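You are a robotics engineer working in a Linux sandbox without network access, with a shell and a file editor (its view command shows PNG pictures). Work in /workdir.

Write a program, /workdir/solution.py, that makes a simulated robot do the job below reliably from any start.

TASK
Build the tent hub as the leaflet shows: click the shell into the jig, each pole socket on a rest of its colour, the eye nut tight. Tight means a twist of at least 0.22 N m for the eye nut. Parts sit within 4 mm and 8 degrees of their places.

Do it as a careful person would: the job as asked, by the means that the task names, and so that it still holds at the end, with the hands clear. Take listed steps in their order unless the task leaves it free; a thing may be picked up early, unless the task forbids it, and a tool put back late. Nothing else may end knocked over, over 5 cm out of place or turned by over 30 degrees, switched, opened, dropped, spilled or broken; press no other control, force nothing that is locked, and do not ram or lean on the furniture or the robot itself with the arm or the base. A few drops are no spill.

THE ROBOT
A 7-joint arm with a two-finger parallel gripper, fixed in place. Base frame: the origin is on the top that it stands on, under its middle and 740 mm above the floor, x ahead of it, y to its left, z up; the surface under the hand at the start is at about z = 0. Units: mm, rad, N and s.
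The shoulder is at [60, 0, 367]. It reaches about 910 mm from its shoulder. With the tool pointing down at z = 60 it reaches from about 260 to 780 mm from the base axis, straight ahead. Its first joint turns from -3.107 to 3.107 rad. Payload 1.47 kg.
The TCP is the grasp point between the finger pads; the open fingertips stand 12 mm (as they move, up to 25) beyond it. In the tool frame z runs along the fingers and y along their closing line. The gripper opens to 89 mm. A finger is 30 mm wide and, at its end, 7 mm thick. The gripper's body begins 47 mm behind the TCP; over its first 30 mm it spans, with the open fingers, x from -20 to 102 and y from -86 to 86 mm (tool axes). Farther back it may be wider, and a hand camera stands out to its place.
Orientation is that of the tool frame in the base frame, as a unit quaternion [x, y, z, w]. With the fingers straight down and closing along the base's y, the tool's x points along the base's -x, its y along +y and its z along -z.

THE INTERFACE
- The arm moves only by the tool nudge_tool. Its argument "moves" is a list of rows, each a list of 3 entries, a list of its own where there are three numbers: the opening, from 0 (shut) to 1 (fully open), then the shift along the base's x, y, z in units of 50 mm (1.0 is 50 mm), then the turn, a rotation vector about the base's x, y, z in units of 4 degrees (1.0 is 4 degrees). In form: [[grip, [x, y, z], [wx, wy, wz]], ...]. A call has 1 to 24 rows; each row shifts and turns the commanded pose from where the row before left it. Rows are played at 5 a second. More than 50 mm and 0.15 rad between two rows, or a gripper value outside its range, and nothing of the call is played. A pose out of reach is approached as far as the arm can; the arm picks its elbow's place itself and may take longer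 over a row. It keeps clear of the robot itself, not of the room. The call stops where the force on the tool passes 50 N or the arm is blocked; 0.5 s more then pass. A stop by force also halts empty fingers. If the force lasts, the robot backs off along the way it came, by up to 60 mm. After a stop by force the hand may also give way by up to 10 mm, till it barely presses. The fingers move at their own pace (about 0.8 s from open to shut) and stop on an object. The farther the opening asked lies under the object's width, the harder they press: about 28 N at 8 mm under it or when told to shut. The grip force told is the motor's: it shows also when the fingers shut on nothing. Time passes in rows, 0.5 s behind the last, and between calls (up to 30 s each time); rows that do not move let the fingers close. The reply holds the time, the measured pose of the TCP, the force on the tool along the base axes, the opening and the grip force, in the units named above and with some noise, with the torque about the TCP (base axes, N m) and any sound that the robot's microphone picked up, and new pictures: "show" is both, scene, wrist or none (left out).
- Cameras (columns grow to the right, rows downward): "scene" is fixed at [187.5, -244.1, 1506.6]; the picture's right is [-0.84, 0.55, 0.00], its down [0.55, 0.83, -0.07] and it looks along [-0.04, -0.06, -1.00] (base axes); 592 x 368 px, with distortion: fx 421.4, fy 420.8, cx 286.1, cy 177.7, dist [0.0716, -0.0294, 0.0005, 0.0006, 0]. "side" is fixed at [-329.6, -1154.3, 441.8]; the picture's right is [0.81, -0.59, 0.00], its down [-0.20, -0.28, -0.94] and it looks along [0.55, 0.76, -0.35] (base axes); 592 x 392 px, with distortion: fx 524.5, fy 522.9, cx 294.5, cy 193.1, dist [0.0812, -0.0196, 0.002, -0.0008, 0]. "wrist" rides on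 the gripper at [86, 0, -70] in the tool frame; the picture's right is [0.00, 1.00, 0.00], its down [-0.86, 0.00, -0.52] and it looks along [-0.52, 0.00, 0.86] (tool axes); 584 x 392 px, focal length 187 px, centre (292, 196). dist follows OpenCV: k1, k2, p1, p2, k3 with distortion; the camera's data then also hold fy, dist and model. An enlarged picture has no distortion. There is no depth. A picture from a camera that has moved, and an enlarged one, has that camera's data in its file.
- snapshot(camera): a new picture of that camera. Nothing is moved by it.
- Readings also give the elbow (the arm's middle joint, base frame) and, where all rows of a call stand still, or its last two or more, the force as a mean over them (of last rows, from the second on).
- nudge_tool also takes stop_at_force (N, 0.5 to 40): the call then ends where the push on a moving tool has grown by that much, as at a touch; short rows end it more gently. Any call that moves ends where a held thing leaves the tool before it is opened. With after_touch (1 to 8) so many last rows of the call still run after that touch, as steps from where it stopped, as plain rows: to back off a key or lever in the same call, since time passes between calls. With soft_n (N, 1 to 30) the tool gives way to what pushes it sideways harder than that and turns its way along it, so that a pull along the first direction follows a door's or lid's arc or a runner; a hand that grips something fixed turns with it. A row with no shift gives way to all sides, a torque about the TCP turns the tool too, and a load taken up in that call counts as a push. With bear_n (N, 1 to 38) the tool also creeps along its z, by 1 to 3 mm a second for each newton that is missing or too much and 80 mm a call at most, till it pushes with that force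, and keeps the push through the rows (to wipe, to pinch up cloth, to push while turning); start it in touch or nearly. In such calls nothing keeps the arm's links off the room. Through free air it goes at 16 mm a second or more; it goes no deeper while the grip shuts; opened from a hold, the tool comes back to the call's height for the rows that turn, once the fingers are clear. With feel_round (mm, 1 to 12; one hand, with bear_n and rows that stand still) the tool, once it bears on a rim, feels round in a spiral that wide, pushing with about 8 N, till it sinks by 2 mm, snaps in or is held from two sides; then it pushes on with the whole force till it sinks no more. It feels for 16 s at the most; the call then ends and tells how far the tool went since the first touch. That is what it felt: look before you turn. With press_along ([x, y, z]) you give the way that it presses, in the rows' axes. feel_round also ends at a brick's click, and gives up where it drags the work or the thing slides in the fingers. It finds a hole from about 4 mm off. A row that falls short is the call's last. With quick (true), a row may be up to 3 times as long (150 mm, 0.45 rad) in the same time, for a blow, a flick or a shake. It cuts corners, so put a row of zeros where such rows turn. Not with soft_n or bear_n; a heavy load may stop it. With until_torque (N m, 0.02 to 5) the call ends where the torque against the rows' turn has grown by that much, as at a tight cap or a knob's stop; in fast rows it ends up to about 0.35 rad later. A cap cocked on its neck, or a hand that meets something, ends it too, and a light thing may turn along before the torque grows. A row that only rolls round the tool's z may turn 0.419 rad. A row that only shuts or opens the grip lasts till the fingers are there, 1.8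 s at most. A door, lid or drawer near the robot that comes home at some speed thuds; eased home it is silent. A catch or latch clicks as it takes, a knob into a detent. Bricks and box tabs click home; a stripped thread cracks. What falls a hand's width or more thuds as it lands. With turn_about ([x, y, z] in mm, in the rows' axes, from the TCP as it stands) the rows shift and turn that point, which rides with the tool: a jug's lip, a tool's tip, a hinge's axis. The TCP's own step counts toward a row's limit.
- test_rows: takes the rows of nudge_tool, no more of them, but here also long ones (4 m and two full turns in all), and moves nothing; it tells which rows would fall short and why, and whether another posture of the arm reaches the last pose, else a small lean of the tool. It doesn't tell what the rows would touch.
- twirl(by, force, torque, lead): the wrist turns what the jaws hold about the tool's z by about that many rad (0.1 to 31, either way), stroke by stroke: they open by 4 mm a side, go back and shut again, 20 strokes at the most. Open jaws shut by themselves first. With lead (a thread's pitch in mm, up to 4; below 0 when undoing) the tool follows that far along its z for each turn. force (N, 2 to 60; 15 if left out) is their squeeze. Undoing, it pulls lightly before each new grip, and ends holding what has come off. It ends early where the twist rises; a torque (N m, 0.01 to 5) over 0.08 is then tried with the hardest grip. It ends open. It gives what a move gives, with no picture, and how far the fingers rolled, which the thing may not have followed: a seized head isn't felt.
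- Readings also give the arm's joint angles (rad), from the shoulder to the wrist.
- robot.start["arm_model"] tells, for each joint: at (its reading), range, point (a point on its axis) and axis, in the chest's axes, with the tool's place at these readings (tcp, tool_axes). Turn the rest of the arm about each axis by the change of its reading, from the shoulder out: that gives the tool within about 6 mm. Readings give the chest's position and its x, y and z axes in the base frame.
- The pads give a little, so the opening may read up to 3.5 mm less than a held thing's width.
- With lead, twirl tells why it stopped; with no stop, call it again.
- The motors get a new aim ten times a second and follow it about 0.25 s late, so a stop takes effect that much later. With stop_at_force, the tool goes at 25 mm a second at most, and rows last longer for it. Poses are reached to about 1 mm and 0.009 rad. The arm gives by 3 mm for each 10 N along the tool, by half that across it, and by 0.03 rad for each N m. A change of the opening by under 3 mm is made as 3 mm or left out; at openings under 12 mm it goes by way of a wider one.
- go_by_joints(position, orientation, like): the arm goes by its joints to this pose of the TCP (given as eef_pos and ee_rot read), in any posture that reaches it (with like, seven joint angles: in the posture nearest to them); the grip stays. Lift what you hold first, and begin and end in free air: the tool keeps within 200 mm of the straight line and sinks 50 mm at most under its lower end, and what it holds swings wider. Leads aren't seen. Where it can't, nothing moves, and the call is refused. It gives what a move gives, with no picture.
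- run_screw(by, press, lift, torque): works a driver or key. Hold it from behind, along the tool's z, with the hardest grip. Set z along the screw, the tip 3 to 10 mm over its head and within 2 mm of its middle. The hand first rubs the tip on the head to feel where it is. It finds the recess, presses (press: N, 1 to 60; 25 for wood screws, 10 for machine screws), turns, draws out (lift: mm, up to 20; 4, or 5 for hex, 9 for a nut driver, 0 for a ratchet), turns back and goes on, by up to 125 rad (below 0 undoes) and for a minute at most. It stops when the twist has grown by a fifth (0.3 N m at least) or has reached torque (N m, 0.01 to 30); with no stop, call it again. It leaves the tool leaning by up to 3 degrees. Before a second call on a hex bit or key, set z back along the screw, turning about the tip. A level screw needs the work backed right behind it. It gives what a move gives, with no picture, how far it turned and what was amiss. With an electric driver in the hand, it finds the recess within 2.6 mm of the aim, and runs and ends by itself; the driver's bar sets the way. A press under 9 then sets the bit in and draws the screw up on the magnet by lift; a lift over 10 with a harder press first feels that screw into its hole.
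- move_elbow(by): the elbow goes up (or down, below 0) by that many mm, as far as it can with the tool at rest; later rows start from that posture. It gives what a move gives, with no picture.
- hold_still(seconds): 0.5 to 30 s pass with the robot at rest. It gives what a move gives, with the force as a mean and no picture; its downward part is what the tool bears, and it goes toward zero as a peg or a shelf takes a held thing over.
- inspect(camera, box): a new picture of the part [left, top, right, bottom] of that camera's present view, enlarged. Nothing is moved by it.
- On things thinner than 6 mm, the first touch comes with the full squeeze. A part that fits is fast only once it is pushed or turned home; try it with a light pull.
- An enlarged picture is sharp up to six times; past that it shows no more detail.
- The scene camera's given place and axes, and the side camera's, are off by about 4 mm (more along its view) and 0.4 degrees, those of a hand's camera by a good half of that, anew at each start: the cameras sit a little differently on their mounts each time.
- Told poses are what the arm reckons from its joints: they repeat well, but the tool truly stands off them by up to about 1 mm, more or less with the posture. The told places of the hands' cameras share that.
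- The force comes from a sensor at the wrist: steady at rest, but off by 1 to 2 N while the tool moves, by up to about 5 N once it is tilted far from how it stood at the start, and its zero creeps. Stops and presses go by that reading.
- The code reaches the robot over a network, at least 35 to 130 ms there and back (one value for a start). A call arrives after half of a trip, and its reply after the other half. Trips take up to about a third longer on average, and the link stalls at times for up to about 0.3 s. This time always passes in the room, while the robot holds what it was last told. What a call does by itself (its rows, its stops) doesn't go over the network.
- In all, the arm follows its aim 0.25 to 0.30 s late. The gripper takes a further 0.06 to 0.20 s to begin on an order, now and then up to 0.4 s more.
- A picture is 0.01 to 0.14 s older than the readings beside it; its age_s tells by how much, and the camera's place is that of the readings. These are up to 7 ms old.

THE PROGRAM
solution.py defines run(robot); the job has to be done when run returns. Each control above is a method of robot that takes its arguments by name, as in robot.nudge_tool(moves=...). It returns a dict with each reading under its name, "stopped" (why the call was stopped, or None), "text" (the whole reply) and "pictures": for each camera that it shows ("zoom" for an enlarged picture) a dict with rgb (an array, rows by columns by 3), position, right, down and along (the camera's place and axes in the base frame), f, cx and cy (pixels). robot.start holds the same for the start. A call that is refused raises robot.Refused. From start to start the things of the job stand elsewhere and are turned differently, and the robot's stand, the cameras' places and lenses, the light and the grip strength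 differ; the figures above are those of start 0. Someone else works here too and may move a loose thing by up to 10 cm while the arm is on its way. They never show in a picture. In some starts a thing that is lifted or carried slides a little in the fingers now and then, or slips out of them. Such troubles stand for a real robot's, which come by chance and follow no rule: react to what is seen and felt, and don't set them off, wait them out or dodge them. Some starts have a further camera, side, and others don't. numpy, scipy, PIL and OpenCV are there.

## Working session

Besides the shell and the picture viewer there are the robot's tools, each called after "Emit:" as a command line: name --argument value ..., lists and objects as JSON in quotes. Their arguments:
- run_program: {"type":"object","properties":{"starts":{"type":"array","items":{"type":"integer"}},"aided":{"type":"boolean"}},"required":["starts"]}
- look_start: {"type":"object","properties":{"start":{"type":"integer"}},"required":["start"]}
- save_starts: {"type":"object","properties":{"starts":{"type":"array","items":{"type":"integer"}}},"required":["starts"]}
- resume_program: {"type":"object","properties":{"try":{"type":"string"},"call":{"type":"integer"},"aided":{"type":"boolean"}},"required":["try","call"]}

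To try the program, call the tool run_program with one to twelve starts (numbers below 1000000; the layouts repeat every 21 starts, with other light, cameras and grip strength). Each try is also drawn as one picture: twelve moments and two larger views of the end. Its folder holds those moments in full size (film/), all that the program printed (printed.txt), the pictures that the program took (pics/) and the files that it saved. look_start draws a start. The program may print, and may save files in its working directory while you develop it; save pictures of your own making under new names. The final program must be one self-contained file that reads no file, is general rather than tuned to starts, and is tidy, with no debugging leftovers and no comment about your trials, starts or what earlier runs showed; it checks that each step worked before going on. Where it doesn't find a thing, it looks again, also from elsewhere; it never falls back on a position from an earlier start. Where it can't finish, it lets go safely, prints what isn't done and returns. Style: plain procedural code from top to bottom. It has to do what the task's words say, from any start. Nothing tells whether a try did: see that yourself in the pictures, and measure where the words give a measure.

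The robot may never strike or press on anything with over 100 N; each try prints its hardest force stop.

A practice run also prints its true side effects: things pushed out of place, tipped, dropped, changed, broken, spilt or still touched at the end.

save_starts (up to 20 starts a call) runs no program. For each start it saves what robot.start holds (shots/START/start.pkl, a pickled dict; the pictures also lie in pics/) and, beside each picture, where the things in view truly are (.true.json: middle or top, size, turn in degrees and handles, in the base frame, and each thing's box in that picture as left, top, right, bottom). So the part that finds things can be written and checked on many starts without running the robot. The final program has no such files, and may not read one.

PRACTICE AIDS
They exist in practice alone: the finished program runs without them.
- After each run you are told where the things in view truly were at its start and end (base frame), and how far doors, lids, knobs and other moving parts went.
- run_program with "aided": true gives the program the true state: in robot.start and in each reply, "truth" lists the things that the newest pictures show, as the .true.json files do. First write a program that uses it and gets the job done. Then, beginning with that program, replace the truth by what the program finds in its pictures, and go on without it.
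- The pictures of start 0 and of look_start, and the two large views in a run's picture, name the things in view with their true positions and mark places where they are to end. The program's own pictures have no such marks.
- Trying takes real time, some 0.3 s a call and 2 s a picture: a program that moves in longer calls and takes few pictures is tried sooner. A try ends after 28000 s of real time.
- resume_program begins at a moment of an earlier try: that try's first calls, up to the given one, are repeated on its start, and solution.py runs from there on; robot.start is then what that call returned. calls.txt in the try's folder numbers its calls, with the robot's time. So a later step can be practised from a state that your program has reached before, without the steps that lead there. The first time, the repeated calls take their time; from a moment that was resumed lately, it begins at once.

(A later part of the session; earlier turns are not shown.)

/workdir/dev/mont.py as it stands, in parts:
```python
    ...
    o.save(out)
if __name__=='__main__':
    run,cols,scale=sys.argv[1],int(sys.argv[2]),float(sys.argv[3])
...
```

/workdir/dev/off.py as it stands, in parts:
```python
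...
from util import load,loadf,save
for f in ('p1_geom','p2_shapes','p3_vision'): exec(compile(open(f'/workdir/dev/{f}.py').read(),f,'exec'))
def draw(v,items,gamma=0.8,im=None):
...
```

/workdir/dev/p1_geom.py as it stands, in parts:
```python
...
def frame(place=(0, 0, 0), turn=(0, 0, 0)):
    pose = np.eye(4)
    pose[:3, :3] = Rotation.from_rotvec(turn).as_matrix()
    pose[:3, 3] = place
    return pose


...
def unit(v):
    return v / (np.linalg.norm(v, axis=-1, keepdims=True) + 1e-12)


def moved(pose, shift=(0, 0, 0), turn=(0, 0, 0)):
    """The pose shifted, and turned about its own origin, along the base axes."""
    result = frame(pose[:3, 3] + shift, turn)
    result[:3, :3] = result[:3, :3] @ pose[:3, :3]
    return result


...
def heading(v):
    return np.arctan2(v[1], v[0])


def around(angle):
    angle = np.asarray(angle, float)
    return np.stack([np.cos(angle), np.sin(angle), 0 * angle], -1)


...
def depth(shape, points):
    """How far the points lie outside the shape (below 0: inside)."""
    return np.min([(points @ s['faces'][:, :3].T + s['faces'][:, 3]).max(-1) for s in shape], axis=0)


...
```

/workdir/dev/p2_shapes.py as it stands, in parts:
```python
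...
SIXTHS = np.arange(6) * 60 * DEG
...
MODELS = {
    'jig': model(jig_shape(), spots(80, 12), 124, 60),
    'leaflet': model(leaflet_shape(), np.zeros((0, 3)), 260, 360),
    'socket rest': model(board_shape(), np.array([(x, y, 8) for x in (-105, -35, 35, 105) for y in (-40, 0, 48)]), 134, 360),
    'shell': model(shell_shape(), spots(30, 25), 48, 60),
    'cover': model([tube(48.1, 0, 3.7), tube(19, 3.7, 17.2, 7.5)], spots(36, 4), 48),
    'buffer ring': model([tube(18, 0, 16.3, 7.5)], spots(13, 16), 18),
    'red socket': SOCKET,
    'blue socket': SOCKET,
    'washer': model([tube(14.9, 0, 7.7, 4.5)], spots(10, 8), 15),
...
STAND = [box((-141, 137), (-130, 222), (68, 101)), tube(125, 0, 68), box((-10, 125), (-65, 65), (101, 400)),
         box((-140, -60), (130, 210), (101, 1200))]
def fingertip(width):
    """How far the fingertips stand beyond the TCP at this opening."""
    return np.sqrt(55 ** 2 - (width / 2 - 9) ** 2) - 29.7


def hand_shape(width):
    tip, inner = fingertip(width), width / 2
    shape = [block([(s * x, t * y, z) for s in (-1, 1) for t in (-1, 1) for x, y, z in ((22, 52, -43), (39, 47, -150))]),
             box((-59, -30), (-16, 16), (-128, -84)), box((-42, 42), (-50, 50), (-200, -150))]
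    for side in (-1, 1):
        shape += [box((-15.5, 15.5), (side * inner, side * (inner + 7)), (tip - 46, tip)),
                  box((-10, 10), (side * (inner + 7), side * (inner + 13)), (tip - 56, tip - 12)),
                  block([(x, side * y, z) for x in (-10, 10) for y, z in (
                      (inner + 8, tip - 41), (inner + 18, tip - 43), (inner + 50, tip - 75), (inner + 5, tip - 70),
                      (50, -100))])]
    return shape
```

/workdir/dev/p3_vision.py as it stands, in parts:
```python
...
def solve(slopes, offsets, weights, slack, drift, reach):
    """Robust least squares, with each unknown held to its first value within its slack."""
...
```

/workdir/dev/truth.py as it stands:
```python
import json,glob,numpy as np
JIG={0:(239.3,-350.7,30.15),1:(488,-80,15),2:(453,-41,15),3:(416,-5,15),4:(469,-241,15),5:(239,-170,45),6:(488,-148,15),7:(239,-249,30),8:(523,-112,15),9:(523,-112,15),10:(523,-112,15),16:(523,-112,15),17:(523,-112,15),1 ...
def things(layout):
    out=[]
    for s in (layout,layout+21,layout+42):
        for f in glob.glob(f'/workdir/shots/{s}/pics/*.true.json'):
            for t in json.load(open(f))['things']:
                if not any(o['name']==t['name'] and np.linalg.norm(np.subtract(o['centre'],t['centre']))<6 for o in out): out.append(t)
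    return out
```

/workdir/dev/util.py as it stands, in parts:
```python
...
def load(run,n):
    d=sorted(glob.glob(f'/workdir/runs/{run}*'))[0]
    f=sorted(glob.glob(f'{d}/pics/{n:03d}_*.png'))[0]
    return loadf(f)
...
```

View /workdir/pics/a.png

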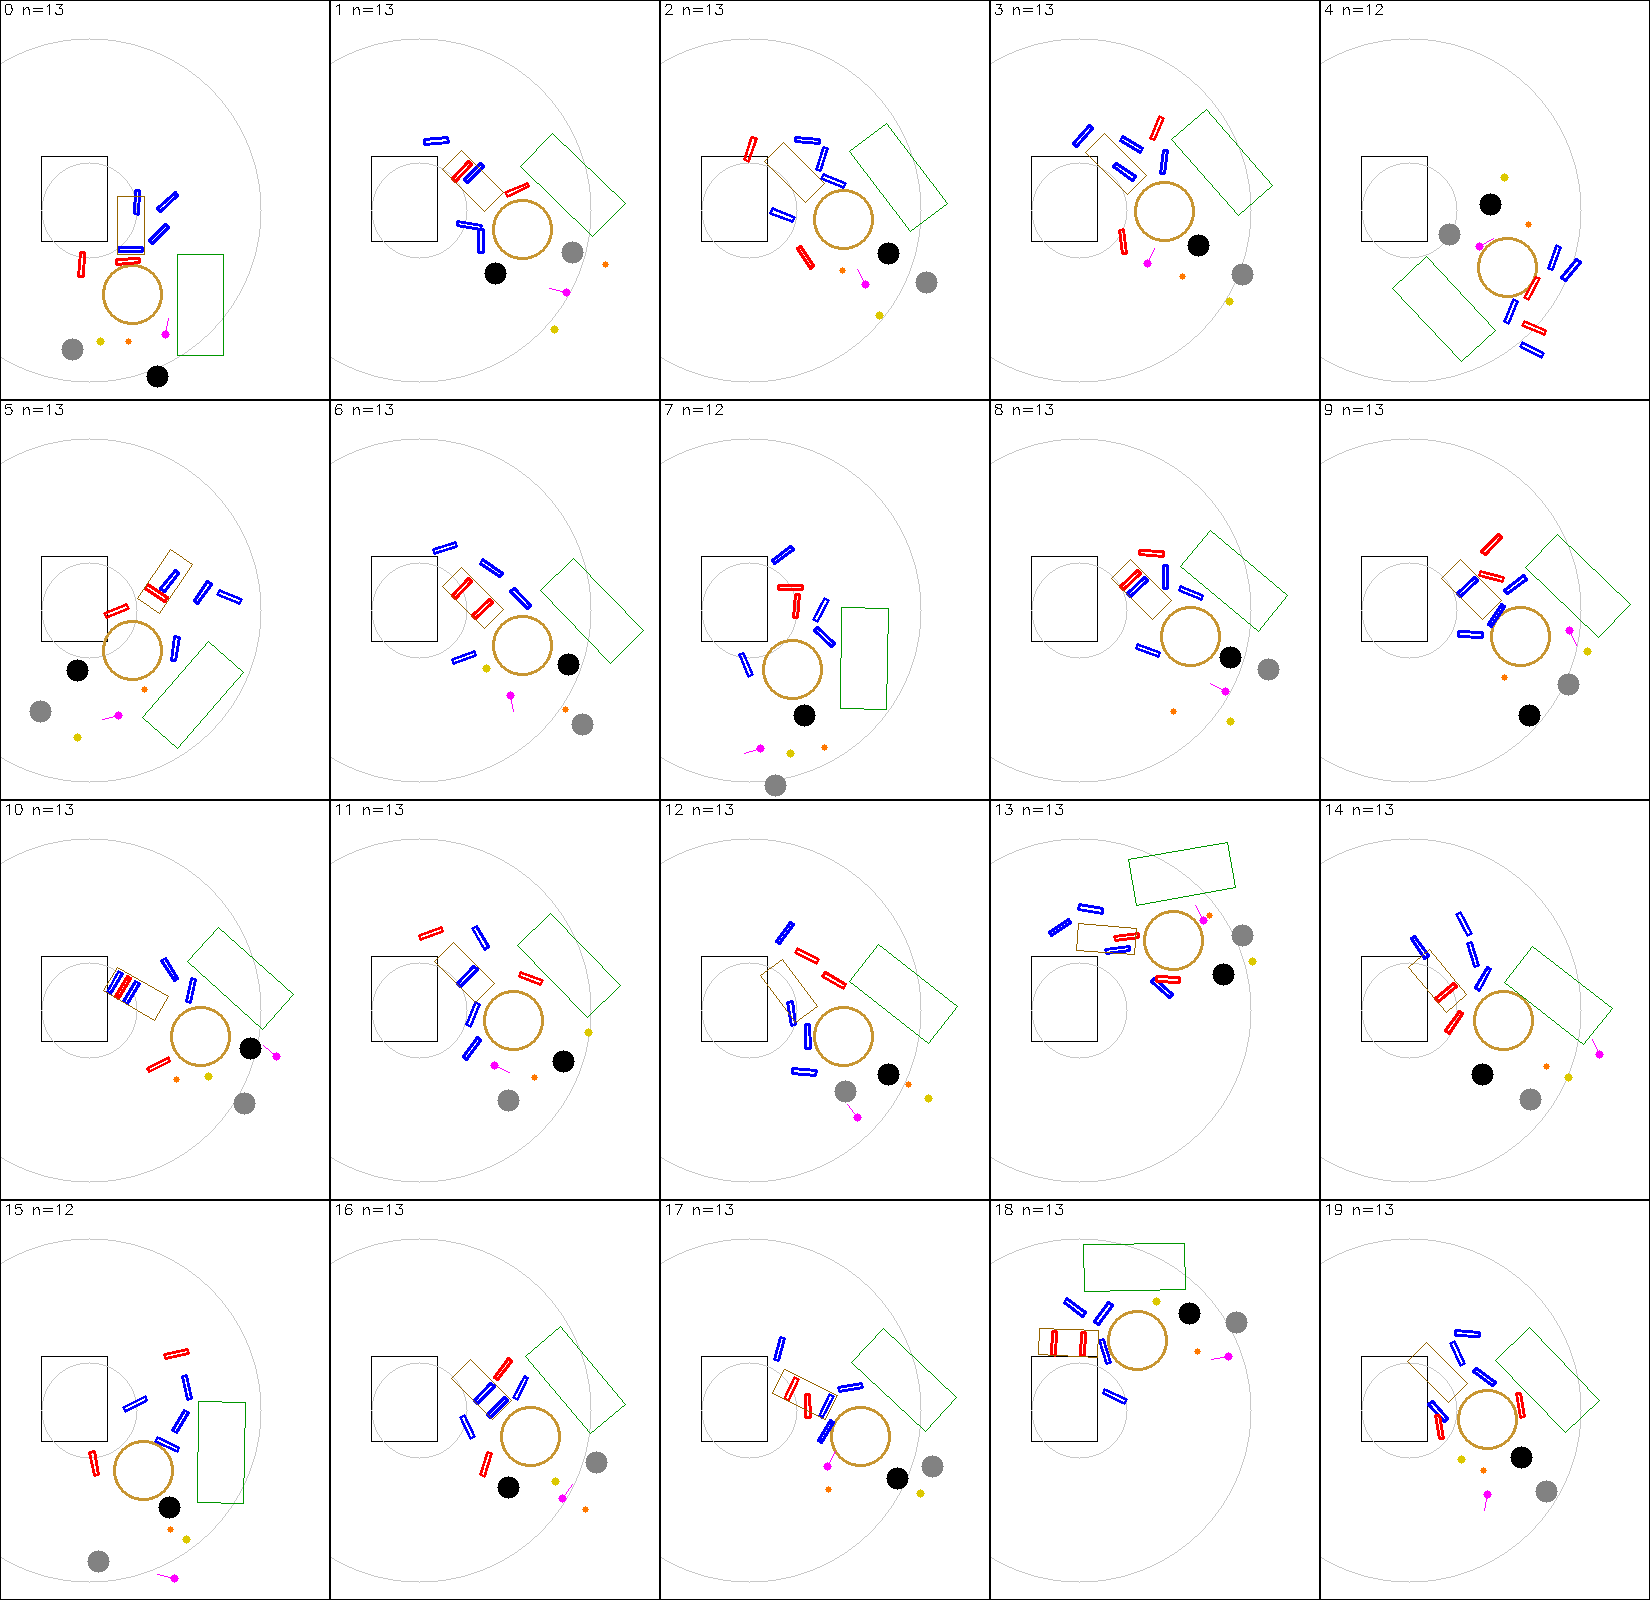

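```bash
cd /workdir; cut -c1-230 runs/008_start0/printed.txt; tail -22 runs/008_start0/calls.txt | cut -c1-200; sed -n 1,200p dev/meas.py | head -80
```

```text
j [ 230.5 -380.1  149.9] [-0.001  0.006] yaw -63.1 [0.1, -0.3, 0.0] [0.04, 0.01, 0.01] 88.9 0.1  
zero [ 230.5 -379.9  150.1] [-0.001  0.006] yaw -63.1 [0.1, -0.2, 0.0] [0.03, 0.02, 0.01] 88.9 0.1  
zero [ 230.5 -379.9  150. ] [-0.001  0.006] yaw -63.1 [0.3, -0.4, -0.1] [0.05, 0.04, 0.01] 88.9 0.1  
+.3x [ 230.5 -379.9  150. ] [-0.001  0.006] yaw -63.1 [0.1, -0.4, -0.1] [0.06, 0.01, 0.01] 88.9 0.0  
+.3x [ 230.5 -379.9  150. ] [-0.001  0.006] yaw -63.1 [0.0, -0.3, 0.0] [0.05, 0.0, 0.01] 88.9 0.1  
+.3x [ 230.5 -379.9  150. ] [-0.001  0.006] yaw -63.1 [0.3, -0.4, 0.2] [0.05, 0.04, 0.01] 88.9 0.0  
+.3x [ 231.5 -380.5  150.2] [-0.001  0.006] yaw -63.1 [0.3, -0.2, 0.2] [0.02, 0.05, 0.01] 88.9 0.1  
+.3x [ 231.4 -380.4  150.2] [-0.001  0.006] yaw -63.1 [0.2, 0.1, 0.4] [-0.03, 0.04, 0.01] 88.9 0.1  
-.3x [ 231.4 -380.5  150.2] [-0.001  0.006] yaw -63.1 [0.3, -0.1, 0.3] [0.01, 0.05, 0.01] 88.9 0.1  
-.3x [ 231.4 -380.5  150.2] [-0.001  0.006] yaw -63.1 [0.2, -0.3, 0.0] [0.03, 0.03, 0.01] 88.9 0.1  
-.3x [ 230.4 -379.9  149.9] [-0.001  0.006] yaw -63.1 [0.2, -0.3, 0.0] [0.03, 0.03, 0.01] 88.9 0.0  
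-.3x [ 230.5 -379.9  149.8] [-0.001  0.006] yaw -63.1 [0.4, -0.3, -0.1] [0.04, 0.07, 0.01] 88.9 0.0  
-.3x [ 230.5 -379.9  149.8] [-0.001  0.006] yaw -63.1 [0.3, -0.2, 0.0] [0.02, 0.05, 0.01] 88.9 0.0  
dn up [ 229.8 -379.3  149.9] [-0.003 -0.001] yaw -63.1 [-0.3, -0.2, 0.0] [0.03, -0.04, 0.01] 88.9 0.1  
dn up [ 229.6 -379.1  149.7] [-0.003 -0.001] yaw -63.1 [-0.2, 0.1, 0.0] [0.0, -0.03, 0.01] 88.9 0.1  
dn up [ 230.  -379.7  150. ] [-0.003 -0.001] yaw -63.1 [-0.2, -0.4, 0.5] [0.06, -0.02, -0.01] 88.9 0.0  
dn up [ 229.8 -379.6  149.6] [-0.003 -0.001] yaw -63.1 [0.1, -0.1, 0.1] [0.02, 0.02, 0.01] 88.9 0.0  
up dn [ 230.3 -379.8  150.7] [-0.002  0.001] yaw -63.1 [0.0, 0.4, 0.0] [-0.05, 0.0, 0.0] 88.9 0.0  
up dn [ 230.1 -379.7  149.8] [-0.002  0.001] yaw -63.1 [0.1, 0.1, 0.1] [-0.01, 0.01, 0.02] 88.9 0.0  
up dn [ 229.8 -379.7  150.6] [-0.002  0.001] yaw -63.1 [0.0, -0.1, 0.3] [0.01, -0.01, 0.01] 88.9 0.1  
{'stopped': None, 'text': 'would fall short: row 2 (row 2: the arm is stretched; short by 94.0 mm and 0.0 rad; no clear posture reaches the last pose from here)', 'would fall short': 'row 2 (row 2: the arm is stretched; short by 9
{'stopped': None, 'text': 'every row is in reach', 'every row is in reach': '', 'pictures': {}}
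{'stopped': None, 'text': 'every row is in reach', 'every row is in reach': '', 'pictures': {}}
at [ 339.  -686.8   59.4] [ 0.123 -0.227] yaw -61.9 [0.2, -0.3, 0.3] [0.05, 0.03, 0.03] 31.5 0.1  
at [ 339.4 -687.9   60. ] [ 0.126 -0.227] yaw -61.5 [0.0, -0.4, 0.1] [0.06, 0.0, 0.02] 31.5 0.0  
shut [ 339.4 -688.    60.2] [ 0.126 -0.227] yaw -61.5 [0.1, -0.1, 0.2] [0.0, 0.01, 0.01] 13.7 28.1  
up [ 339.7 -688.   140.4] [ 0.117 -0.232] yaw -61.9 [-0.2, -0.3, -1.3] [0.05, -0.04, 0.01] 13.7 27.6  
over [ 237.3 -346.8  133.7] [ 0.133 -0.226] yaw -60.1 [-0.2, -0.3, -0.3] [0.02, -0.04, 0.02] 0.0 23.3 the held thing left the tool; the commanded pose is now the measured one 
near [ 237.  -345.4   78.9] [ 0.138 -0.226] yaw -60.0 [-0.5, 0.9, 2.2] [-0.02, 0.0, 0.0] 0.0 23.1  
near [ 237.3 -345.6   78.9] [ 0.125 -0.223] yaw -59.9 [0.5, 0.5, 5.0] [-0.07, -0.05, 0.01] 0.0 22.0  
STOP stopped in row 4: the force on the tool changed by as much as was asked; the commanded pose now lies on the row's line, as far along as the tool got
push 4 [ 237.1 -345.2   78.9] [ 0.129 -0.225] yaw -59.9 [-0.1, 0.0, 0.4] [-0.02, -0.01, 0.01] 0.0 23.1 stopped in row 4: the force on the tool changed by as much as was asked; the commanded pose now lies on the row's line, as far 
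[] ['stopped', 'text', 'time_s', 'eef_pos', 'ee_rot', 'contact_force', 'torque', 'gripper_width', 'grasp_force', 'joint angles', 'elbow', "joints allow a turn about the tool's z of", 'chest position', 'chest axes', 'stopped in row
STOP stopped in row 6: the force on the tool changed by as much as was asked; the commanded pose now lies on the row's line, as far along as the tool got
push 10 [ 236.6 -344.5   78.6] [ 0.125 -0.228] yaw -59.9 [-0.4, 0.3, 0.9] [0.06, -0.04, 0.03] 0.0 22.7 stopped in row 6: the force on the tool changed by as much as was asked; the commanded pose now lies on the row's line, as far 
[] 
STOP stopped in row 10: the force on the tool changed by as much as was asked; the commanded pose now lies on the row's line, as far along as the tool got
push 20 [ 236.9 -345.    78.1] [ 0.131 -0.229] yaw -59.8 [-0.1, 0.6, 0.8] [-0.01, 0.01, 0.01] 0.0 22.7 stopped in row 10: the force on the tool changed by as much as was asked; the commanded pose now lies on the row's line, as far
[] 
STOP stopped in row 24: the force on the tool changed by as much as was asked; the commanded pose now lies on the row's line, as far along as the tool got
push 30 [ 236.9 -344.6   63.9] [ 0.128 -0.218] yaw -59.9 [-0.5, 0.0, 1.3] [0.1, -0.03, 0.01] 0.0 22.7 stopped in row 24: the force on the tool changed by as much as was asked; the commanded pose now lies on the row's line, as far 
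[] 
22 20.3 s test_rows
23 20.3 s test_rows
24 22.8 s go_by_joints
25 24.2 s nudge_tool
26 26.4 s nudge_tool
27 27.2 s nudge_tool
28 28.4 s nudge_tool
29 29.9 s nudge_tool
30 29.9 s inspect
31 30.0 s inspect
32 32.8 s go_by_joints
33 34.2 s nudge_tool
34 35.2 s nudge_tool
35 35.3 s inspect
36 36.6 s nudge_tool
37 38.3 s nudge_tool
38 40.8 s nudge_tool
39 46.2 s nudge_tool
40 47.0 s nudge_tool
41 48.4 s nudge_tool
42 49.4 s nudge_tool
43 49.5 s inspect
import sys; sys.path.insert(0,'/workdir/dev')
from util import load,loadf,save
exec(open('/workdir/dev/p1_geom.py').read())
from scipy.optimize import minimize
def mkview(c):
    T=np.eye(4); T[:3,:3]=Rotation.from_matrix(np.array([c['right'],c['down'],c['along']]).T).as_matrix(); T[:3,3]=c['position']
    img=cv2.GaussianBlur(np.sqrt(c['rgb'].astype(np.float32)/255),(0,0),0.8)
    return dict(img=img,pose=T,f=c['f'],c=np.array([c['cx'],c['cy']])-0.5,rgb=c['rgb'])
def project(v,P):
    q=put(inv(v['pose']),P); return v['c']+v['f']*q[...,:2]/q[...,2:]
def match(v,P,T,reach):
    uv=project(v,P); t=unit(project(v,P+T)-uv); n=t[:,::-1]*[1,-1]
    s=np.arange(-reach-2,reach+3)
    prof=0
    for a in (-2,0,2):
        g=(uv[:,None]+s[None,:,None]*n[:,None]+a*t[:,None]).astype(np.float32)
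        prof=prof+cv2.remap(v['img'],g[...,0],g[...,1],cv2.INTER_LINEAR,borderMode=cv2.BORDER_REPLICATE)/3
    g=np.linalg.norm(prof[:,2:]-prof[:,:-2],axis=-1)
    mid=g[:,1:-1]; pk=(mid>=g[:,2:])&(mid>=g[:,:-2])
    sc=pk*mid/(mid+0.05)*np.exp(-(s[2:-2]/reach)**2)
    i=sc.argmax(1); r=np.arange(len(P))
    a,b,c=g[r,i],g[r,i+1],g[r,i+2]
    off=s[2:-2][i]+np.clip(0.5*(a-c)/(a-2*b+c-1e-9),-.5,.5)
    h,w=v['img'].shape[:2]
    ok=(uv[:,0]>3)&(uv[:,0]<w-4)&(uv[:,1]>3)&(uv[:,1]<h-4)&(sc[r,i]>0)
    return uv,n,off,ok*b/(b+0.05)
def draw(v,shape,pose,step=1.0,gamma=0.7):
    P,T=outline(shape,put(inv(pose),v['pose'][:3,3]),step); uv=project(v,put(pose,P))
    im=(255*(v['rgb']/255.)**gamma).astype(np.uint8)
    for u in uv.round().astype(int):
        if 0<=u[0]<im.shape[1] and 0<=u[1]<im.shape[0]: im[u[1],u[0]]=(0,255,0)
    return im
def dimfit(views,build,dims,pose,free,reaches=(10,6,4,3,2,2),step=1.5,perview=None,mount=False):
    """Gauss-Newton over dims, pose dofs (free), per-view camera shifts or a shared mount error."""
    from scipy.spatial import cKDTree
    keys=list(dims); fix=np.eye(4); told=[v['pose'].copy() for v in views]
    for reach in reaches:
        rows=[];rhs=[];W=[]
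        shape=build(**dims); pert=[build(**{**dims,k:dims[k]+0.05}) for k in keys]
        for iv,v in enumerate(views):
            eye=put(inv(pose),v['pose'][:3,3]); P0,T0=outline(shape,eye,step); P=put(pose,P0); T=T0@pose[:3,:3].T
            uv,n,off,w=match(v,P,T,reach)
            J=[]
            for sh in pert:
                Q0,U0=outline(sh,eye,step); d,i=cKDTree(np.hstack([Q0,np.abs(U0)*3])).query(np.hstack([P0,np.abs(T0)*3]))
                dd=Q0[i]-P0; dd-=T0*(dd*T0).sum(1,keepdims=True); dd[np.linalg.norm(dd,axis=1)>0.15]=0
                J.append(((project(v,put(pose,P0+dd))-uv)*n).sum(1)/0.05)
            for k in free:
                e=np.zeros(6);e[k]=1e-3
                J.append(((project(v,put(moved(pose,e[:3],e[3:]/50),P0))-uv)*n).sum(1)/1e-3)
            for k in range(6):
                e=np.zeros(6);e[k]=1e-3
                J.append(mount*((project({**v,'pose':v['pose']@frame(e[:3],e[3:]/300)},P)-uv)*n).sum(1)/1e-3)
            for jv in range(len(views)):
                for k in range(3):
                    e=np.zeros(3);e[k]=1e-3
                    J.append(((project({**v,'pose':v['pose']@frame(e)},P)-uv)*n).sum(1)/1e-3 if perview and jv==iv and jv in perview and k<2 else 0*off)
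            rows.append(np.array(J).T);rhs.append(off);W.append(w)
        A=np.vstack(rows);b=np.concatenate(rhs);w0=np.concatenate(W);x=np.zeros(A.shape[1])
        for it in range(8):
            w=w0/(1+((b-A@x)/max(0.6,reach/5))**2)
            x=np.linalg.solve(A.T@(A*w[:,None])+0.5*np.eye(len(x)),A.T@(w*b))
        for k,d in zip(keys,x): dims[k]+=d
        x=x[len(keys):]; e=np.zeros(6); e[list(free)]=x[:len(free)]; pose=moved(pose,e[:3],e[3:]/50); x=x[len(free):]
        m=frame(x[:3],x[3:6]/300); fix=fix@m
        for iv,v in enumerate(views): v['pose']=v['pose']@m@frame(x[6+3*iv:9+3*iv])
    print({k:round(float(v),2) for k,v in dims.items()},'pose',pose[:3,3].round(2),np.degrees(Rotation.from_matrix(pose[:3,:3]).as_rotvec()).round(2),'med',np.median(np.abs(b[w0>0.3])).round(2))
    if mount: print('mount',fix[:3,3].round(2),np.degrees(Rotation.from_matrix(fix[:3,:3]).as_rotvec()).round(3))
    return dims,pose,fix
```

```bash
cd /workdir; python3 - <<'EOF'
s=open('dev/p2_shapes.py').read()
s=s.replace("""             box((-59, -30), (-16, 16), (-128, -84)), box((-42, 42), (-50, 50), (-200, -150))]
""","""             box((-59, -30), (-16, 16), (-128, -84)), box((-42, 42), (-50, 50), (-200, -150)),
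             box((75, 108), (-14, 14), (-103, -66))]
""")
s=s.replace("def hand_shape(width):\n","def hand_shape(width):\n    \"\"\"The body, its plug, the flange, the camera, and three pieces for each finger.\"\"\"\n")
open('dev/p2_shapes.py','w').write(s)
EOF
cat > dev/p4_plan.py <<'EOF'


# ---------------------------------------------------------------- the arm's reach and the room around it

SHOULDER = np.array([60.0, 0, 0])
state = {}


def frames(places, turns):
    poses = np.tile(np.eye(4), (len(turns), 1, 1))
    poses[:, :3, :3] = Rotation.from_rotvec(turns).as_matrix()
    poses[:, :3, 3] = places
    return poses


def arm_at(joints):
    """For rows of joint angles: the tool's pose, and a point on each joint's axis and its direction."""
    arm, pose, points, axes = state['arm'], np.tile(state['chest'], (len(joints), 1, 1)), [], []
    for angles, at, point, axis in zip(joints.T, arm['at'], arm['point'], arm['axis']):
        points.append(pose[:, :3, :3] @ point + pose[:, :3, 3])
        axes.append(pose[:, :3, :3] @ axis)
        pose = pose @ frames(point, np.outer(angles - at, axis)) @ frame(-np.array(point))
    tool = frame(arm['tcp'], Rotation.from_matrix(np.transpose(arm['tool_axes'])).as_rotvec())
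    return pose @ tool, np.stack(points, 1), np.stack(axes, 1)


def postures(poses, seed=None):
    """Joint angles for tool poses, and a cost for each: high near the limits, infinite out of reach."""
    low, high = np.transpose(state['arm']['range'])
    azimuth = heading((poses[:, :3, 3] - 150 * poses[:, :3, 2] - SHOULDER).T)
    joints = np.tile([0, 0.2, 0, 1.8, 0, 1, 0] if seed is None else seed, (len(poses), 1))
    if seed is None:
        joints[:, 0] = azimuth
        joints[:, 6] = np.angle(np.exp(1j * (azimuth + np.pi / 2 - heading(poses[:, :3, 1].T) - np.pi)))
    for turn in range(30):
        tool, points, axes = arm_at(joints)
        error = np.hstack([(poses[:, :3, 3] - tool[:, :3, 3]) / 300,
                           Rotation.from_matrix(poses[:, :3, :3] @ tool[:, :3, :3].transpose(0, 2, 1)).as_rotvec()])
        slopes = np.dstack([np.cross(axes, tool[:, None, :3, 3] - points) / 300, axes])
        pull = -joints * [0, 0, 0.3, 0, 0.1, 0, 0] * (turn < 22 and seed is None)
        rest = error[..., None] - slopes.transpose(0, 2, 1) @ pull[..., None]
        step = pull + (slopes @ np.linalg.solve(slopes.transpose(0, 2, 1) @ slopes + 0.002 * np.eye(6), rest))[..., 0]
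        joints = np.clip(joints + step / np.maximum(np.abs(step).max(1, keepdims=True) / 0.4, 1), low + 0.08, high - 0.08)
    strain = np.column_stack([-0.6 - joints[:, 1], 0.8 - joints[:, 3], joints[:, 3] - 2.75, np.abs(joints[:, 4]) - 1.2,
                              0.35 - joints[:, 5], 0.3 * (np.abs(joints[:, 6]) - 1.6)])
    cost = ((strain.clip(0) / 0.3) ** 2).sum(1)
    return joints, np.where(np.abs(error).max(1) < 0.002, cost, np.inf)


def room_near(centre, cell, things):
    """For each of some heights, a map of the level distance to whatever stands higher."""
    origin = centre[:2] - 256 * cell
    solids = [put(t['pose'], s['corners']) for t in things for s in MODELS[t['name']]['shape']] + [s['corners'] for s in STAND]
    solids = [c for c in solids if np.all(c[:, :2].max(0) > origin) and np.all(c[:, :2].min(0) < origin + 512 * cell)]
    levels = np.unique([0, *range(20, 280, 30), *(np.ceil(c[:, 2].max() * 2 - 0.01) / 2 for c in solids)]).clip(0)
    maps = [np.zeros((512, 512), np.float32)]
    for level in levels:
        free = np.ones((512, 512), np.uint8)
        for corners in solids:
            above = corners[:, 2] > level + 0.01
            if above.any():
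                high, low = corners[above, None], corners[~above]
                cut = low + (level - low[:, 2:]) / (high[..., 2:] - low[:, 2:]) * (high - low)
                points = np.vstack([corners[above], cut.reshape(-1, 3)])[:, :2]
                cv2.fillConvexPoly(free, cv2.convexHull(np.int32(np.round((points - origin) / cell))), 0)
        maps.append(cv2.distanceTransform(free, cv2.DIST_L2, 3).clip(0, 999) * cell)
    return dict(origin=origin, cell=cell, levels=levels, maps=np.array(maps))


def clearance(room, points, margins):
    """For each row of points, the least room to the side beyond their margins (below 0: blocked)."""
    column, row = np.moveaxis(np.round((points[..., :2] - room['origin']) / room['cell']).astype(int).clip(0, 511), -1, 0)
    return (room['maps'][np.searchsorted(room['levels'], points[..., 2] - margins), row, column] - margins).min(-1)


def hand_clearance(room, poses, width, spare=0):
    points = []
    for s in hand_shape(width):
        points += [np.linspace(a, b, 10) for a, b in s['lines']]
        points += [(s['corners'] + s['corners'][:, None]).reshape(-1, 3) / 2]
    points = np.unique(np.vstack(points).round(1), axis=0)
    margins = 1 + spare + 0.07 * (fingertip(width) - points[:, 2])
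    return clearance(room, points @ poses[:, :3, :3].transpose(0, 2, 1) + poses[:, None, :3, 3], margins)


def arm_clearance(joints):
    """The room between the forearm or wrist and the table or leaflet."""
    points = arm_at(joints)[1]
    points = np.concatenate([np.linspace(points[:, i], points[:, i + 2 - i // 5], 7, axis=1) for i in (3, 5)], axis=1)
    room = points[..., 2]
    for leaflet in things_named('leaflet'):
        room = np.minimum(room, depth(MODELS['leaflet']['shape'], put(inv(leaflet['pose']), points)))
    return room.min(1) - 70


def things_named(name):
    return [t for t in state['things'] if t['name'] == name]


def others(thing):
    return [t for t in state['things'] if t is not thing]


def rated(poses, costs, room, width):
    """Tool poses that are clear and in reach, as (cost, index, joints), the cheapest first."""
    free = hand_clearance(room, poses, width)
    costs = costs + np.where(free < 0, np.inf, 6 / (1 + free.clip(0) / 2))
    costs += [np.inf if is_refused(pose) else 0 for pose in poses]
    keep = np.flatnonzero(np.isfinite(costs))
    if not len(keep):
        return []
    joints, strain = postures(poses[keep])
    costs = costs[keep] + strain + np.where(arm_clearance(joints) < 0, np.inf, 0)
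    return [(costs[i], keep[i], joints[i]) for i in np.argsort(costs) if np.isfinite(costs[i])]


def is_refused(pose):
    """Whether the arm has turned down a pose much like this one."""
    return any(np.abs((pose - other)[:3] / [0.15, 0.15, 0.15, 70]).max() < 1 for other in state['refused'])


def route(goal, joints, load):
    """The lowest way to the goal: straight up, across by the joints, and straight down. Gives the
    two upper poses and the joint angles at the second. The load is points in the tool's axes."""
    start = state['tool']
    room = room_near((start[:3, 3] + goal[:3, 3]) / 2, 4, [t for t in state['things'] if t is not state['held']])
    for height in np.arange(min(start[2, 3], goal[2, 3]), 480, 15):
        ends = np.array([moved(pose, max(height - pose[2, 3], 0) * Z) for pose in (start, goal)])
        (first,), (cost_first,) = postures(ends[:1], state['joints'])
        (last,), (cost_last,) = postures(ends[1:], joints)
        if height > start[2, 3] and np.isinf(cost_first) or np.isinf(cost_last):
            continue
        path = np.linspace(first, last, 50)
        poses = arm_at(path)[0]
        points = load @ poses[:, :3, :3].transpose(0, 2, 1) + poses[:, None, :3, 3]
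        if min(hand_clearance(room, poses, state['width'], 12).min(), clearance(room, points, 16).min(),
               arm_clearance(path).min()) > 0:
            return ends[0], ends[1], last
    return None


# ---------------------------------------------------------------- choosing grips and places

# Width between the pads, height of the grip on the part, and how far below that the fingers may reach.
GRIPS = {'shell': (13.8, 42, 9), 'buffer ring': (36, 13, 4.5), 'cover': (38, 12, 6), 'washer': (29.8, 5.5, 4),
         'red socket': (17.4, 9, 7), 'blue socket': (17.4, 9, 7), 'eye nut': (38.8, 32, 5.8)}


def grip_at(point, closing, pitch, width, opening, below):
    """The tool's pose with the pads' lowest corner so far below the point, and a cost for how little
    of the pads bears on the part."""
    down = unit(np.cross(closing, np.cross(-Z, closing)))
    along = np.cos(pitch) * down + np.sin(pitch) * np.cross(closing, down)
    side = np.cross(closing, along)
    below -= (opening / 2 + 7) * abs(closing[2])
    inset = min(15.5, below / (2 * abs(side[2]) + 1e-6))
    deep = (below - inset * abs(side[2])) / max(-along[2], 0.1)
    pose = np.eye(4)
    pose[:3] = np.column_stack([side, closing, along,
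                                point + np.sign(side[2]) * (15.5 - inset) * side - (fingertip(width) - deep) * along])
    return pose, (12 / deep + 6 / inset + 3 * (1 + along[2]) if deep > 1.8 else np.inf)


def grips_on(thing, opening):
    """All the ways to take a part where it lies: tool poses and their costs."""
    name, pose = thing['name'], thing['pose']
    width, height, below = GRIPS[name]
    pitches = np.arange(-42, 43, 7) * DEG
    if 'socket' in name:
        level = unit(np.cross(pose[:3, 2], Z))
        grips = [(put(pose, at * Z), side * put(frame(turn=roll * DEG * pose[:3, 2]), level), pitch, 0.1 * abs(at - 6))
                 for at in (-8, -1, 5, 10, 20, 30, 38) for side in (-1, 1) for roll in (-10, -5, 0, 5, 10) for pitch in pitches]
    elif name == 'eye nut':
        grips = [(put(pose, height * Z), side * pose[:3, 0], pitch, 0) for side in (-1, 1) for pitch in np.arange(-64, 65, 4) * DEG]
    else:
        grips = [(put(pose, height * Z), pose[:3, :3] @ way, pitch, 0) for way in around(np.arange(36) * 10 * DEG) for pitch in pitches]
    poses, costs = zip(*(grip_at(*grip[:3], width, opening, below) for grip in grips))
    return np.array(poses), np.array(costs) + [grip[3] for grip in grips]


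def seats_for(name):
    """The poses in which the part is in its place on the jig."""
    jig = things_named('jig')[0]['pose']
    if 'socket' not in name:
        return [jig @ frame({'shell': 2, 'buffer ring': 16, 'cover': 34, 'washer': 51.2, 'eye nut': 59}[name] * Z)]
    seats = [jig @ frame(turn=angle * Z) @ frame([69, 0, 25], 90 * DEG * Y)
             for angle, colour in zip(SIXTHS, state['rests']) if colour == name]
    return [seat for seat in seats if all(np.linalg.norm((t['pose'] - seat)[:3, 3]) > 20
                                          for t in state['things'] if t.get('seated'))]


def spun(poses, step):
    return np.array([pose @ frame(turn=angle * DEG * Z) for pose in poses for angle in range(0, 360, step)])


def free_spots(thing):
    """Places on the table, between the jig and where parts have lain, that have room around them."""
    jig = things_named('jig')[0]['pose'][:3, 3]
    spots = np.array([(jig + share * (place - jig)) * [1, 1, 0] for place in state['table'] for share in (1, 0.8, 0.6)])
    room = room_near(jig, 4, others(thing))
    free = clearance(room, spots[:, None] + 2 * Z, 0)
    cost = np.abs(np.linalg.norm(spots - SHOULDER, axis=1) - 470) / 60 + 150 / (free - MODELS[thing['name']]['size']).clip(1)
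    return spots[np.argsort(cost)[:6]]


def targets_for(thing, grip, errand):
    """The part's poses and their costs for an errand: 'seat' it, 'stand' it up or 'shift' it to a free spot."""
    name, pose = thing['name'], thing['pose']
    if errand == 'seat':
        targets = spun(seats_for(name), {'shell': 60, 'red socket': 5, 'blue socket': 5}.get(name, 15))
        if name == 'buffer ring':
            targets[:, 2, 3] += 8.5
        return targets, np.zeros(len(targets))
    if errand == 'stand':
        way = -np.sign(grip[1, 2])
        leans = [(lean, frame(12 * np.sin(lean) * Z, way * lean * X)) for lean in np.array([0, 4, 8, 12]) * DEG]
        options = [(frame(spot, turn * DEG * Z) @ leaning, 12 * lean + 0.3 * rank) for lean, leaning in leans
                   for rank, spot in enumerate(free_spots(thing)) for turn in range(0, 360, 20)]
    else:
        resting = resting_pose(thing)
        options = [(frame(spot, turn * DEG * Z) @ resting, 0.3 * rank)
                   for rank, spot in enumerate(free_spots(thing)) for turn in range(0, 360, 20)]
    return np.array([pose for pose, _ in options]), np.array([cost for _, cost in options])


def resting_pose(thing):
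    """The part as it would rest on the table at the origin, with the same side up."""
    lying = MODELS[thing['name']]['lying']
    up = thing['pose'][2, :3]
    if 'socket' in thing['name']:
        return lying @ frame(turn=(np.pi - heading(up)) * Z)
    return lying @ frame(turn=np.pi * Z * (up @ lying[2, :3] < 0))


def set_down_choices(thing, grip, errand, opening, room=None):
    """Where the part, held with the tool at this pose in its own axes, can be let go:
    (cost, its pose, joint angles), the best first."""
    targets, costs = targets_for(thing, grip, errand)
    tools = targets @ grip
    keep = np.flatnonzero(tools[:, 2, 2] < -0.25)
    if not len(keep):
        return []
    room = room or room_near(targets[:, :3, 3].mean(0), 1 if errand == 'seat' else 3, others(thing))
    return [(cost, targets[keep[i]], joints) for cost, i, joints in
            rated(tools[keep], costs[keep] + 6 * (1 + tools[keep, 2, 2]) + 30 * tools[keep, 2, 1] ** 2, room, opening)]


def plan_pick(thing, errand):
    """The best grip on the part with which the errand can be done: (tool pose, joint angles, opening), or None."""
    width = GRIPS[thing['name']][0]
    room = room_near(thing['pose'][:3, 3], 1, others(thing))
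    for opening in (width + 13, width + 6):
        poses, costs = grips_on(thing, opening)
        best, tried = None, []
        for cost, i, joints in rated(poses, costs, room, opening):
            grip = inv(thing['pose']) @ poses[i]
            kind = grip[:3, 2:].ravel() if thing['name'] == 'eye nut' else grip[2, [0, 2, 3]]
            if best and cost + 0.5 > best[0] or len(tried) > 40:
                break
            if not any(np.abs(kind - other).max() < 0.03 for other in tried):
                tried.append(kind)
                choices = set_down_choices(thing, grip, errand, width + 7)
                if choices and (not best or cost + 0.5 * choices[0][0] < best[0]):
                    best = (cost + 0.5 * choices[0][0], poses[i], joints, opening)
        if best:
            return best[1:]
    return None
EOF
cat > dev/t_plan.py <<'EOF'
import sys,time,pickle; sys.path.insert(0,'/workdir/dev')
from truth import *
for f in ('p1_geom','p2_shapes','p3_vision','p4_plan'): exec(compile(open(f'/workdir/dev/{f}.py').read(),f,'exec'))
exec(open('/workdir/dev/tr.py').read())
def setup(L):
    s=pickle.load(open(f'/workdir/shots/{L}/start.pkl','rb'))
    state.update(arm=s['arm_model'],chest=frame(s['chest position']),refused=[],held=None,width=60)
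    state['things']=[dict(name='jig',pose=frame([*JIG[L][:2],0],JIG[L][2]*DEG*Z))]+[from_truth(t) for t in things(L)]
    lf=things_named('leaflet')[0]['pose']; jig=state['things'][0]['pose']
    d=[(jig[:3,:3]@around(a))@lf[:3,1] for a in SIXTHS]; o=np.argsort(d)
    state['rests']=['red socket' if i in o[:2] else 'blue socket' for i in range(6)]
    state['table']=[t['pose'][:3,3] for t in state['things'] if t['name'] in GRIPS]
def desc(p,j): return 'tilt %2.0f roll %3.0f j %s'%(np.degrees(np.arccos(-p[2,2])),np.degrees(np.arcsin(p[2,1])),np.array2string(j,precision=2,suppress_small=True))
def go(goal,j,load):
    r=route(goal,j,load)
    if r is None: print('      NO ROUTE')
    else:
        P=arm_at(np.linspace(postures(r[0][None],state['joints'])[0][0],r[2],30))[0][:,:3,3]
        sink=min(P[0,2],P[-1,2])-P[:,2].min(); dev=np.linalg.norm(np.cross(P-P[0],unit(P[-1]-P[0])),axis=1).max()
        if sink>35 or dev>160 or r[1][2,3]>200: print('      route sink %.0f dev %.0f h %.0f'%(sink,dev,r[1][2,3]))
    state.update(tool=goal,joints=j)
if __name__=='__main__':
  for L in map(int,sys.argv[1:]):
    setup(L); print('LAYOUT',L)
    p=state['things'][0]['pose'][:3,3]; a=heading(p-SHOULDER); state['tool']=frame(p+200*Z,a*Z)@frame(turn=np.pi*X); state['joints']=postures(state['tool'][None])[0][0]
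    for name in ['shell','buffer ring','red socket','blue socket','cover','washer','eye nut']:
        for t in things_named(name):
            for errand in (['seat','shift','seat'] if name!='eye nut' else ['stand','shift','stand']):
                t0=time.time(); plan=plan_pick(t,errand)
                if plan is None: print(' ',name,errand,'NONE',t['pose'][:3,3].round()); continue
                pose,j,op=plan; grip=inv(t['pose'])@pose; ch=set_down_choices(t,grip,errand,GRIPS[name][0]+7)[0]
                print('  %-11s %s r=%3.0f op %2.0f'%(name,errand,np.linalg.norm(pose[:2,3]-[60,0]),op-GRIPS[name][0]),desc(pose,j),'| tilt %.0f cost %.1f  %.1fs'%(np.degrees(np.arccos(-(ch[1]@grip)[2,2])),ch[0],time.time()-t0))
                state['held']=None; go(moved(pose,55*Z),j,np.zeros((1,3))); state['held']=t
                go(moved(ch[1]@grip,50*Z),ch[2],put(inv(grip),np.vstack([s['corners'] for s in MODELS[name]['shape']])))
                t['pose']=ch[1].copy()
                if name=='buffer ring' and errand=='seat': t['pose'][2,3]=16
                if errand!='shift': t['seated']=True; break
EOF
cat > dev/tr.py <<'EOF'
TRUE_NAMES={'hub shell':'shell','hub cover':'cover','thick washer':'washer','red pole socket':'red socket','blue pole socket':'blue socket'}
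def from_truth(t):
    n=TRUE_NAMES.get(t['name'],t['name']); c=np.array(t['centre'],float); yaw=t['yaw']*DEG; foot=t['foot_top_z'][0]
    if 'pole' in t['name']: pose=frame(c,yaw*Z)@frame(turn=90*DEG*Y)
    elif n=='leaflet': pose=frame(c*[1,1,0],yaw*Z)@frame([0,-96,0])
    elif n=='eye nut':
        pose=frame(c,yaw*Z)@frame(turn=t['tilt']*DEG*X)@frame(-26.5*Z)
    else: pose=frame([c[0],c[1],foot],yaw*Z)
    return dict(name=n,pose=pose)
EOF
python3 dev/t_plan.py 0 2
```

```text
LAYOUT 0
  shell       seat r=747 op 13 tilt  7 roll   0 j [-1.18  1.39 -0.    0.61 -0.01  1.02  0.08] | tilt 7 cost 0.4  0.3s
  buffer ring seat r=548 op 13 tilt  0 roll   0 j [-1.49  0.76  0.    1.88 -0.    0.5   1.2 ] | tilt 0 cost 1.8  0.3s
  red socket  seat r=238 op 13 tilt 14 roll   0 j [-1.69  0.32 -0.02  2.81 -0.04  0.26 -0.02] | tilt 14 cost 1.6  0.9s
  red socket seat NONE [ 221. -213.    9.]
  red socket  shift r=247 op 13 tilt 43 roll  10 j [-0.49  0.49 -0.13  2.57 -0.75  0.76  0.1 ] | tilt 43 cost 2.8  0.6s
  red socket  seat r=486 op 13 tilt  0 roll  -0 j [-1.51  0.65 -0.    2.14 -0.    0.35 -0.47] | tilt 5 cost 1.9  0.5s
  blue socket seat r=306 op 13 tilt  5 roll   5 j [-0.43  0.38  0.07  2.72  0.08  0.13  1.91] | tilt 0 cost 1.4  0.7s
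  blue socket seat r=247 op 13 tilt 28 roll   0 j [-0.48  0.37 -0.09  2.63 -0.41  0.6  -0.18] | tilt 28 cost 1.9  0.9s
  blue socket seat r=326 op 13 tilt  7 roll  -0 j [ 0.21  0.41 -0.09  2.63 -0.15  0.2  -0.44] | tilt 7 cost 1.6  0.4s
      route sink 0 dev 91 h 219
  blue socket seat r=201 op 13 tilt 28 roll   5 j [ 0.54  0.26 -0.09  2.87 -1.2   0.48  0.14] | tilt 28 cost 3.2  1.0s
  cover       seat r=586 op 13 tilt  0 roll   0 j [-1.69  0.86  0.    1.7  -0.    0.59  0.89] | tilt 0 cost 0.8  0.3s
  washer      seat r=572 op 13 tilt  0 roll   0 j [-1.29  0.83  0.    1.76 -0.    0.55  0.39] | tilt 0 cost 0.8  0.3s
  eye nut stand NONE [ 370. -545.   15.]
  eye nut     shift r=604 op 13 tilt  0 roll   0 j [-1.02  0.91  0.    1.6  -0.    0.63  0.76] | tilt 0 cost 0.1  0.4s
  eye nut     stand r=531 op 13 tilt 36 roll  -0 j [-1.1   0.78 -0.4   2.03 -1.11  0.36 -0.83] | tilt 64 cost 5.1  9.2s
      route sink 75 dev 102 h 142
LAYOUT 2
  shell       seat r=606 op 13 tilt  0 roll   0 j [-0.31  0.85  0.    1.62  0.    0.68  1.56] | tilt 0 cost 0.2  0.3s
  buffer ring seat r=698 op 13 tilt  0 roll   0 j [-0.68  1.25  0.    0.91  0.    0.97  0.56] | tilt 0 cost 1.7  0.3s
  red socket  seat r=312 op 13 tilt  7 roll   0 j [-0.76  0.39  0.05  2.67  0.08  0.2   0.2 ] | tilt 7 cost 1.8  0.5s
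  red socket  seat r=256 op 13 tilt 21 roll  -0 j [1.46 0.38 0.05 2.66 0.16 0.47 0.1 ] | tilt 21 cost 1.9  0.7s
  blue socket seat r=380 op 13 tilt  0 roll   0 j [ 0.86  0.48 -0.    2.53 -0.    0.13  0.95] | tilt 0 cost 1.4  0.4s
  blue socket seat r=374 op 13 tilt  0 roll   0 j [ 0.32  0.47 -0.    2.55 -0.    0.12  0.72] | tilt 0 cost 1.4  0.5s
  blue socket seat r=147 op 13 tilt 21 roll   0 j [-0.27  0.25  0.08  3.    0.15  0.26  0.01] | tilt 21 cost 2.0  0.5s
  blue socket seat r=368 op 13 tilt  7 roll  -0 j [ 0.7   0.47 -0.07  2.49 -0.14  0.29 -0.47] | tilt 7 cost 1.5  0.5s
  cover       seat r=795 op 13 tilt 28 roll   0 j [-0.39  1.37  0.    0.88  0.    0.4  -0.01] | tilt 28 cost 2.2  0.6s
  washer      seat r=464 op 13 tilt  0 roll   0 j [-0.58  0.61 -0.    2.22  0.    0.3   1.34] | tilt 0 cost 0.8  0.3s
  eye nut     stand r=561 op 13 tilt 60 roll   0 j [ 0.6   1.51 -0.85  2.19  0.38 -0.56  1.24] | tilt 44 cost 1.8  8.9s
      route sink 122 dev 125 h 187
      route sink 185 dev 188 h 262
```

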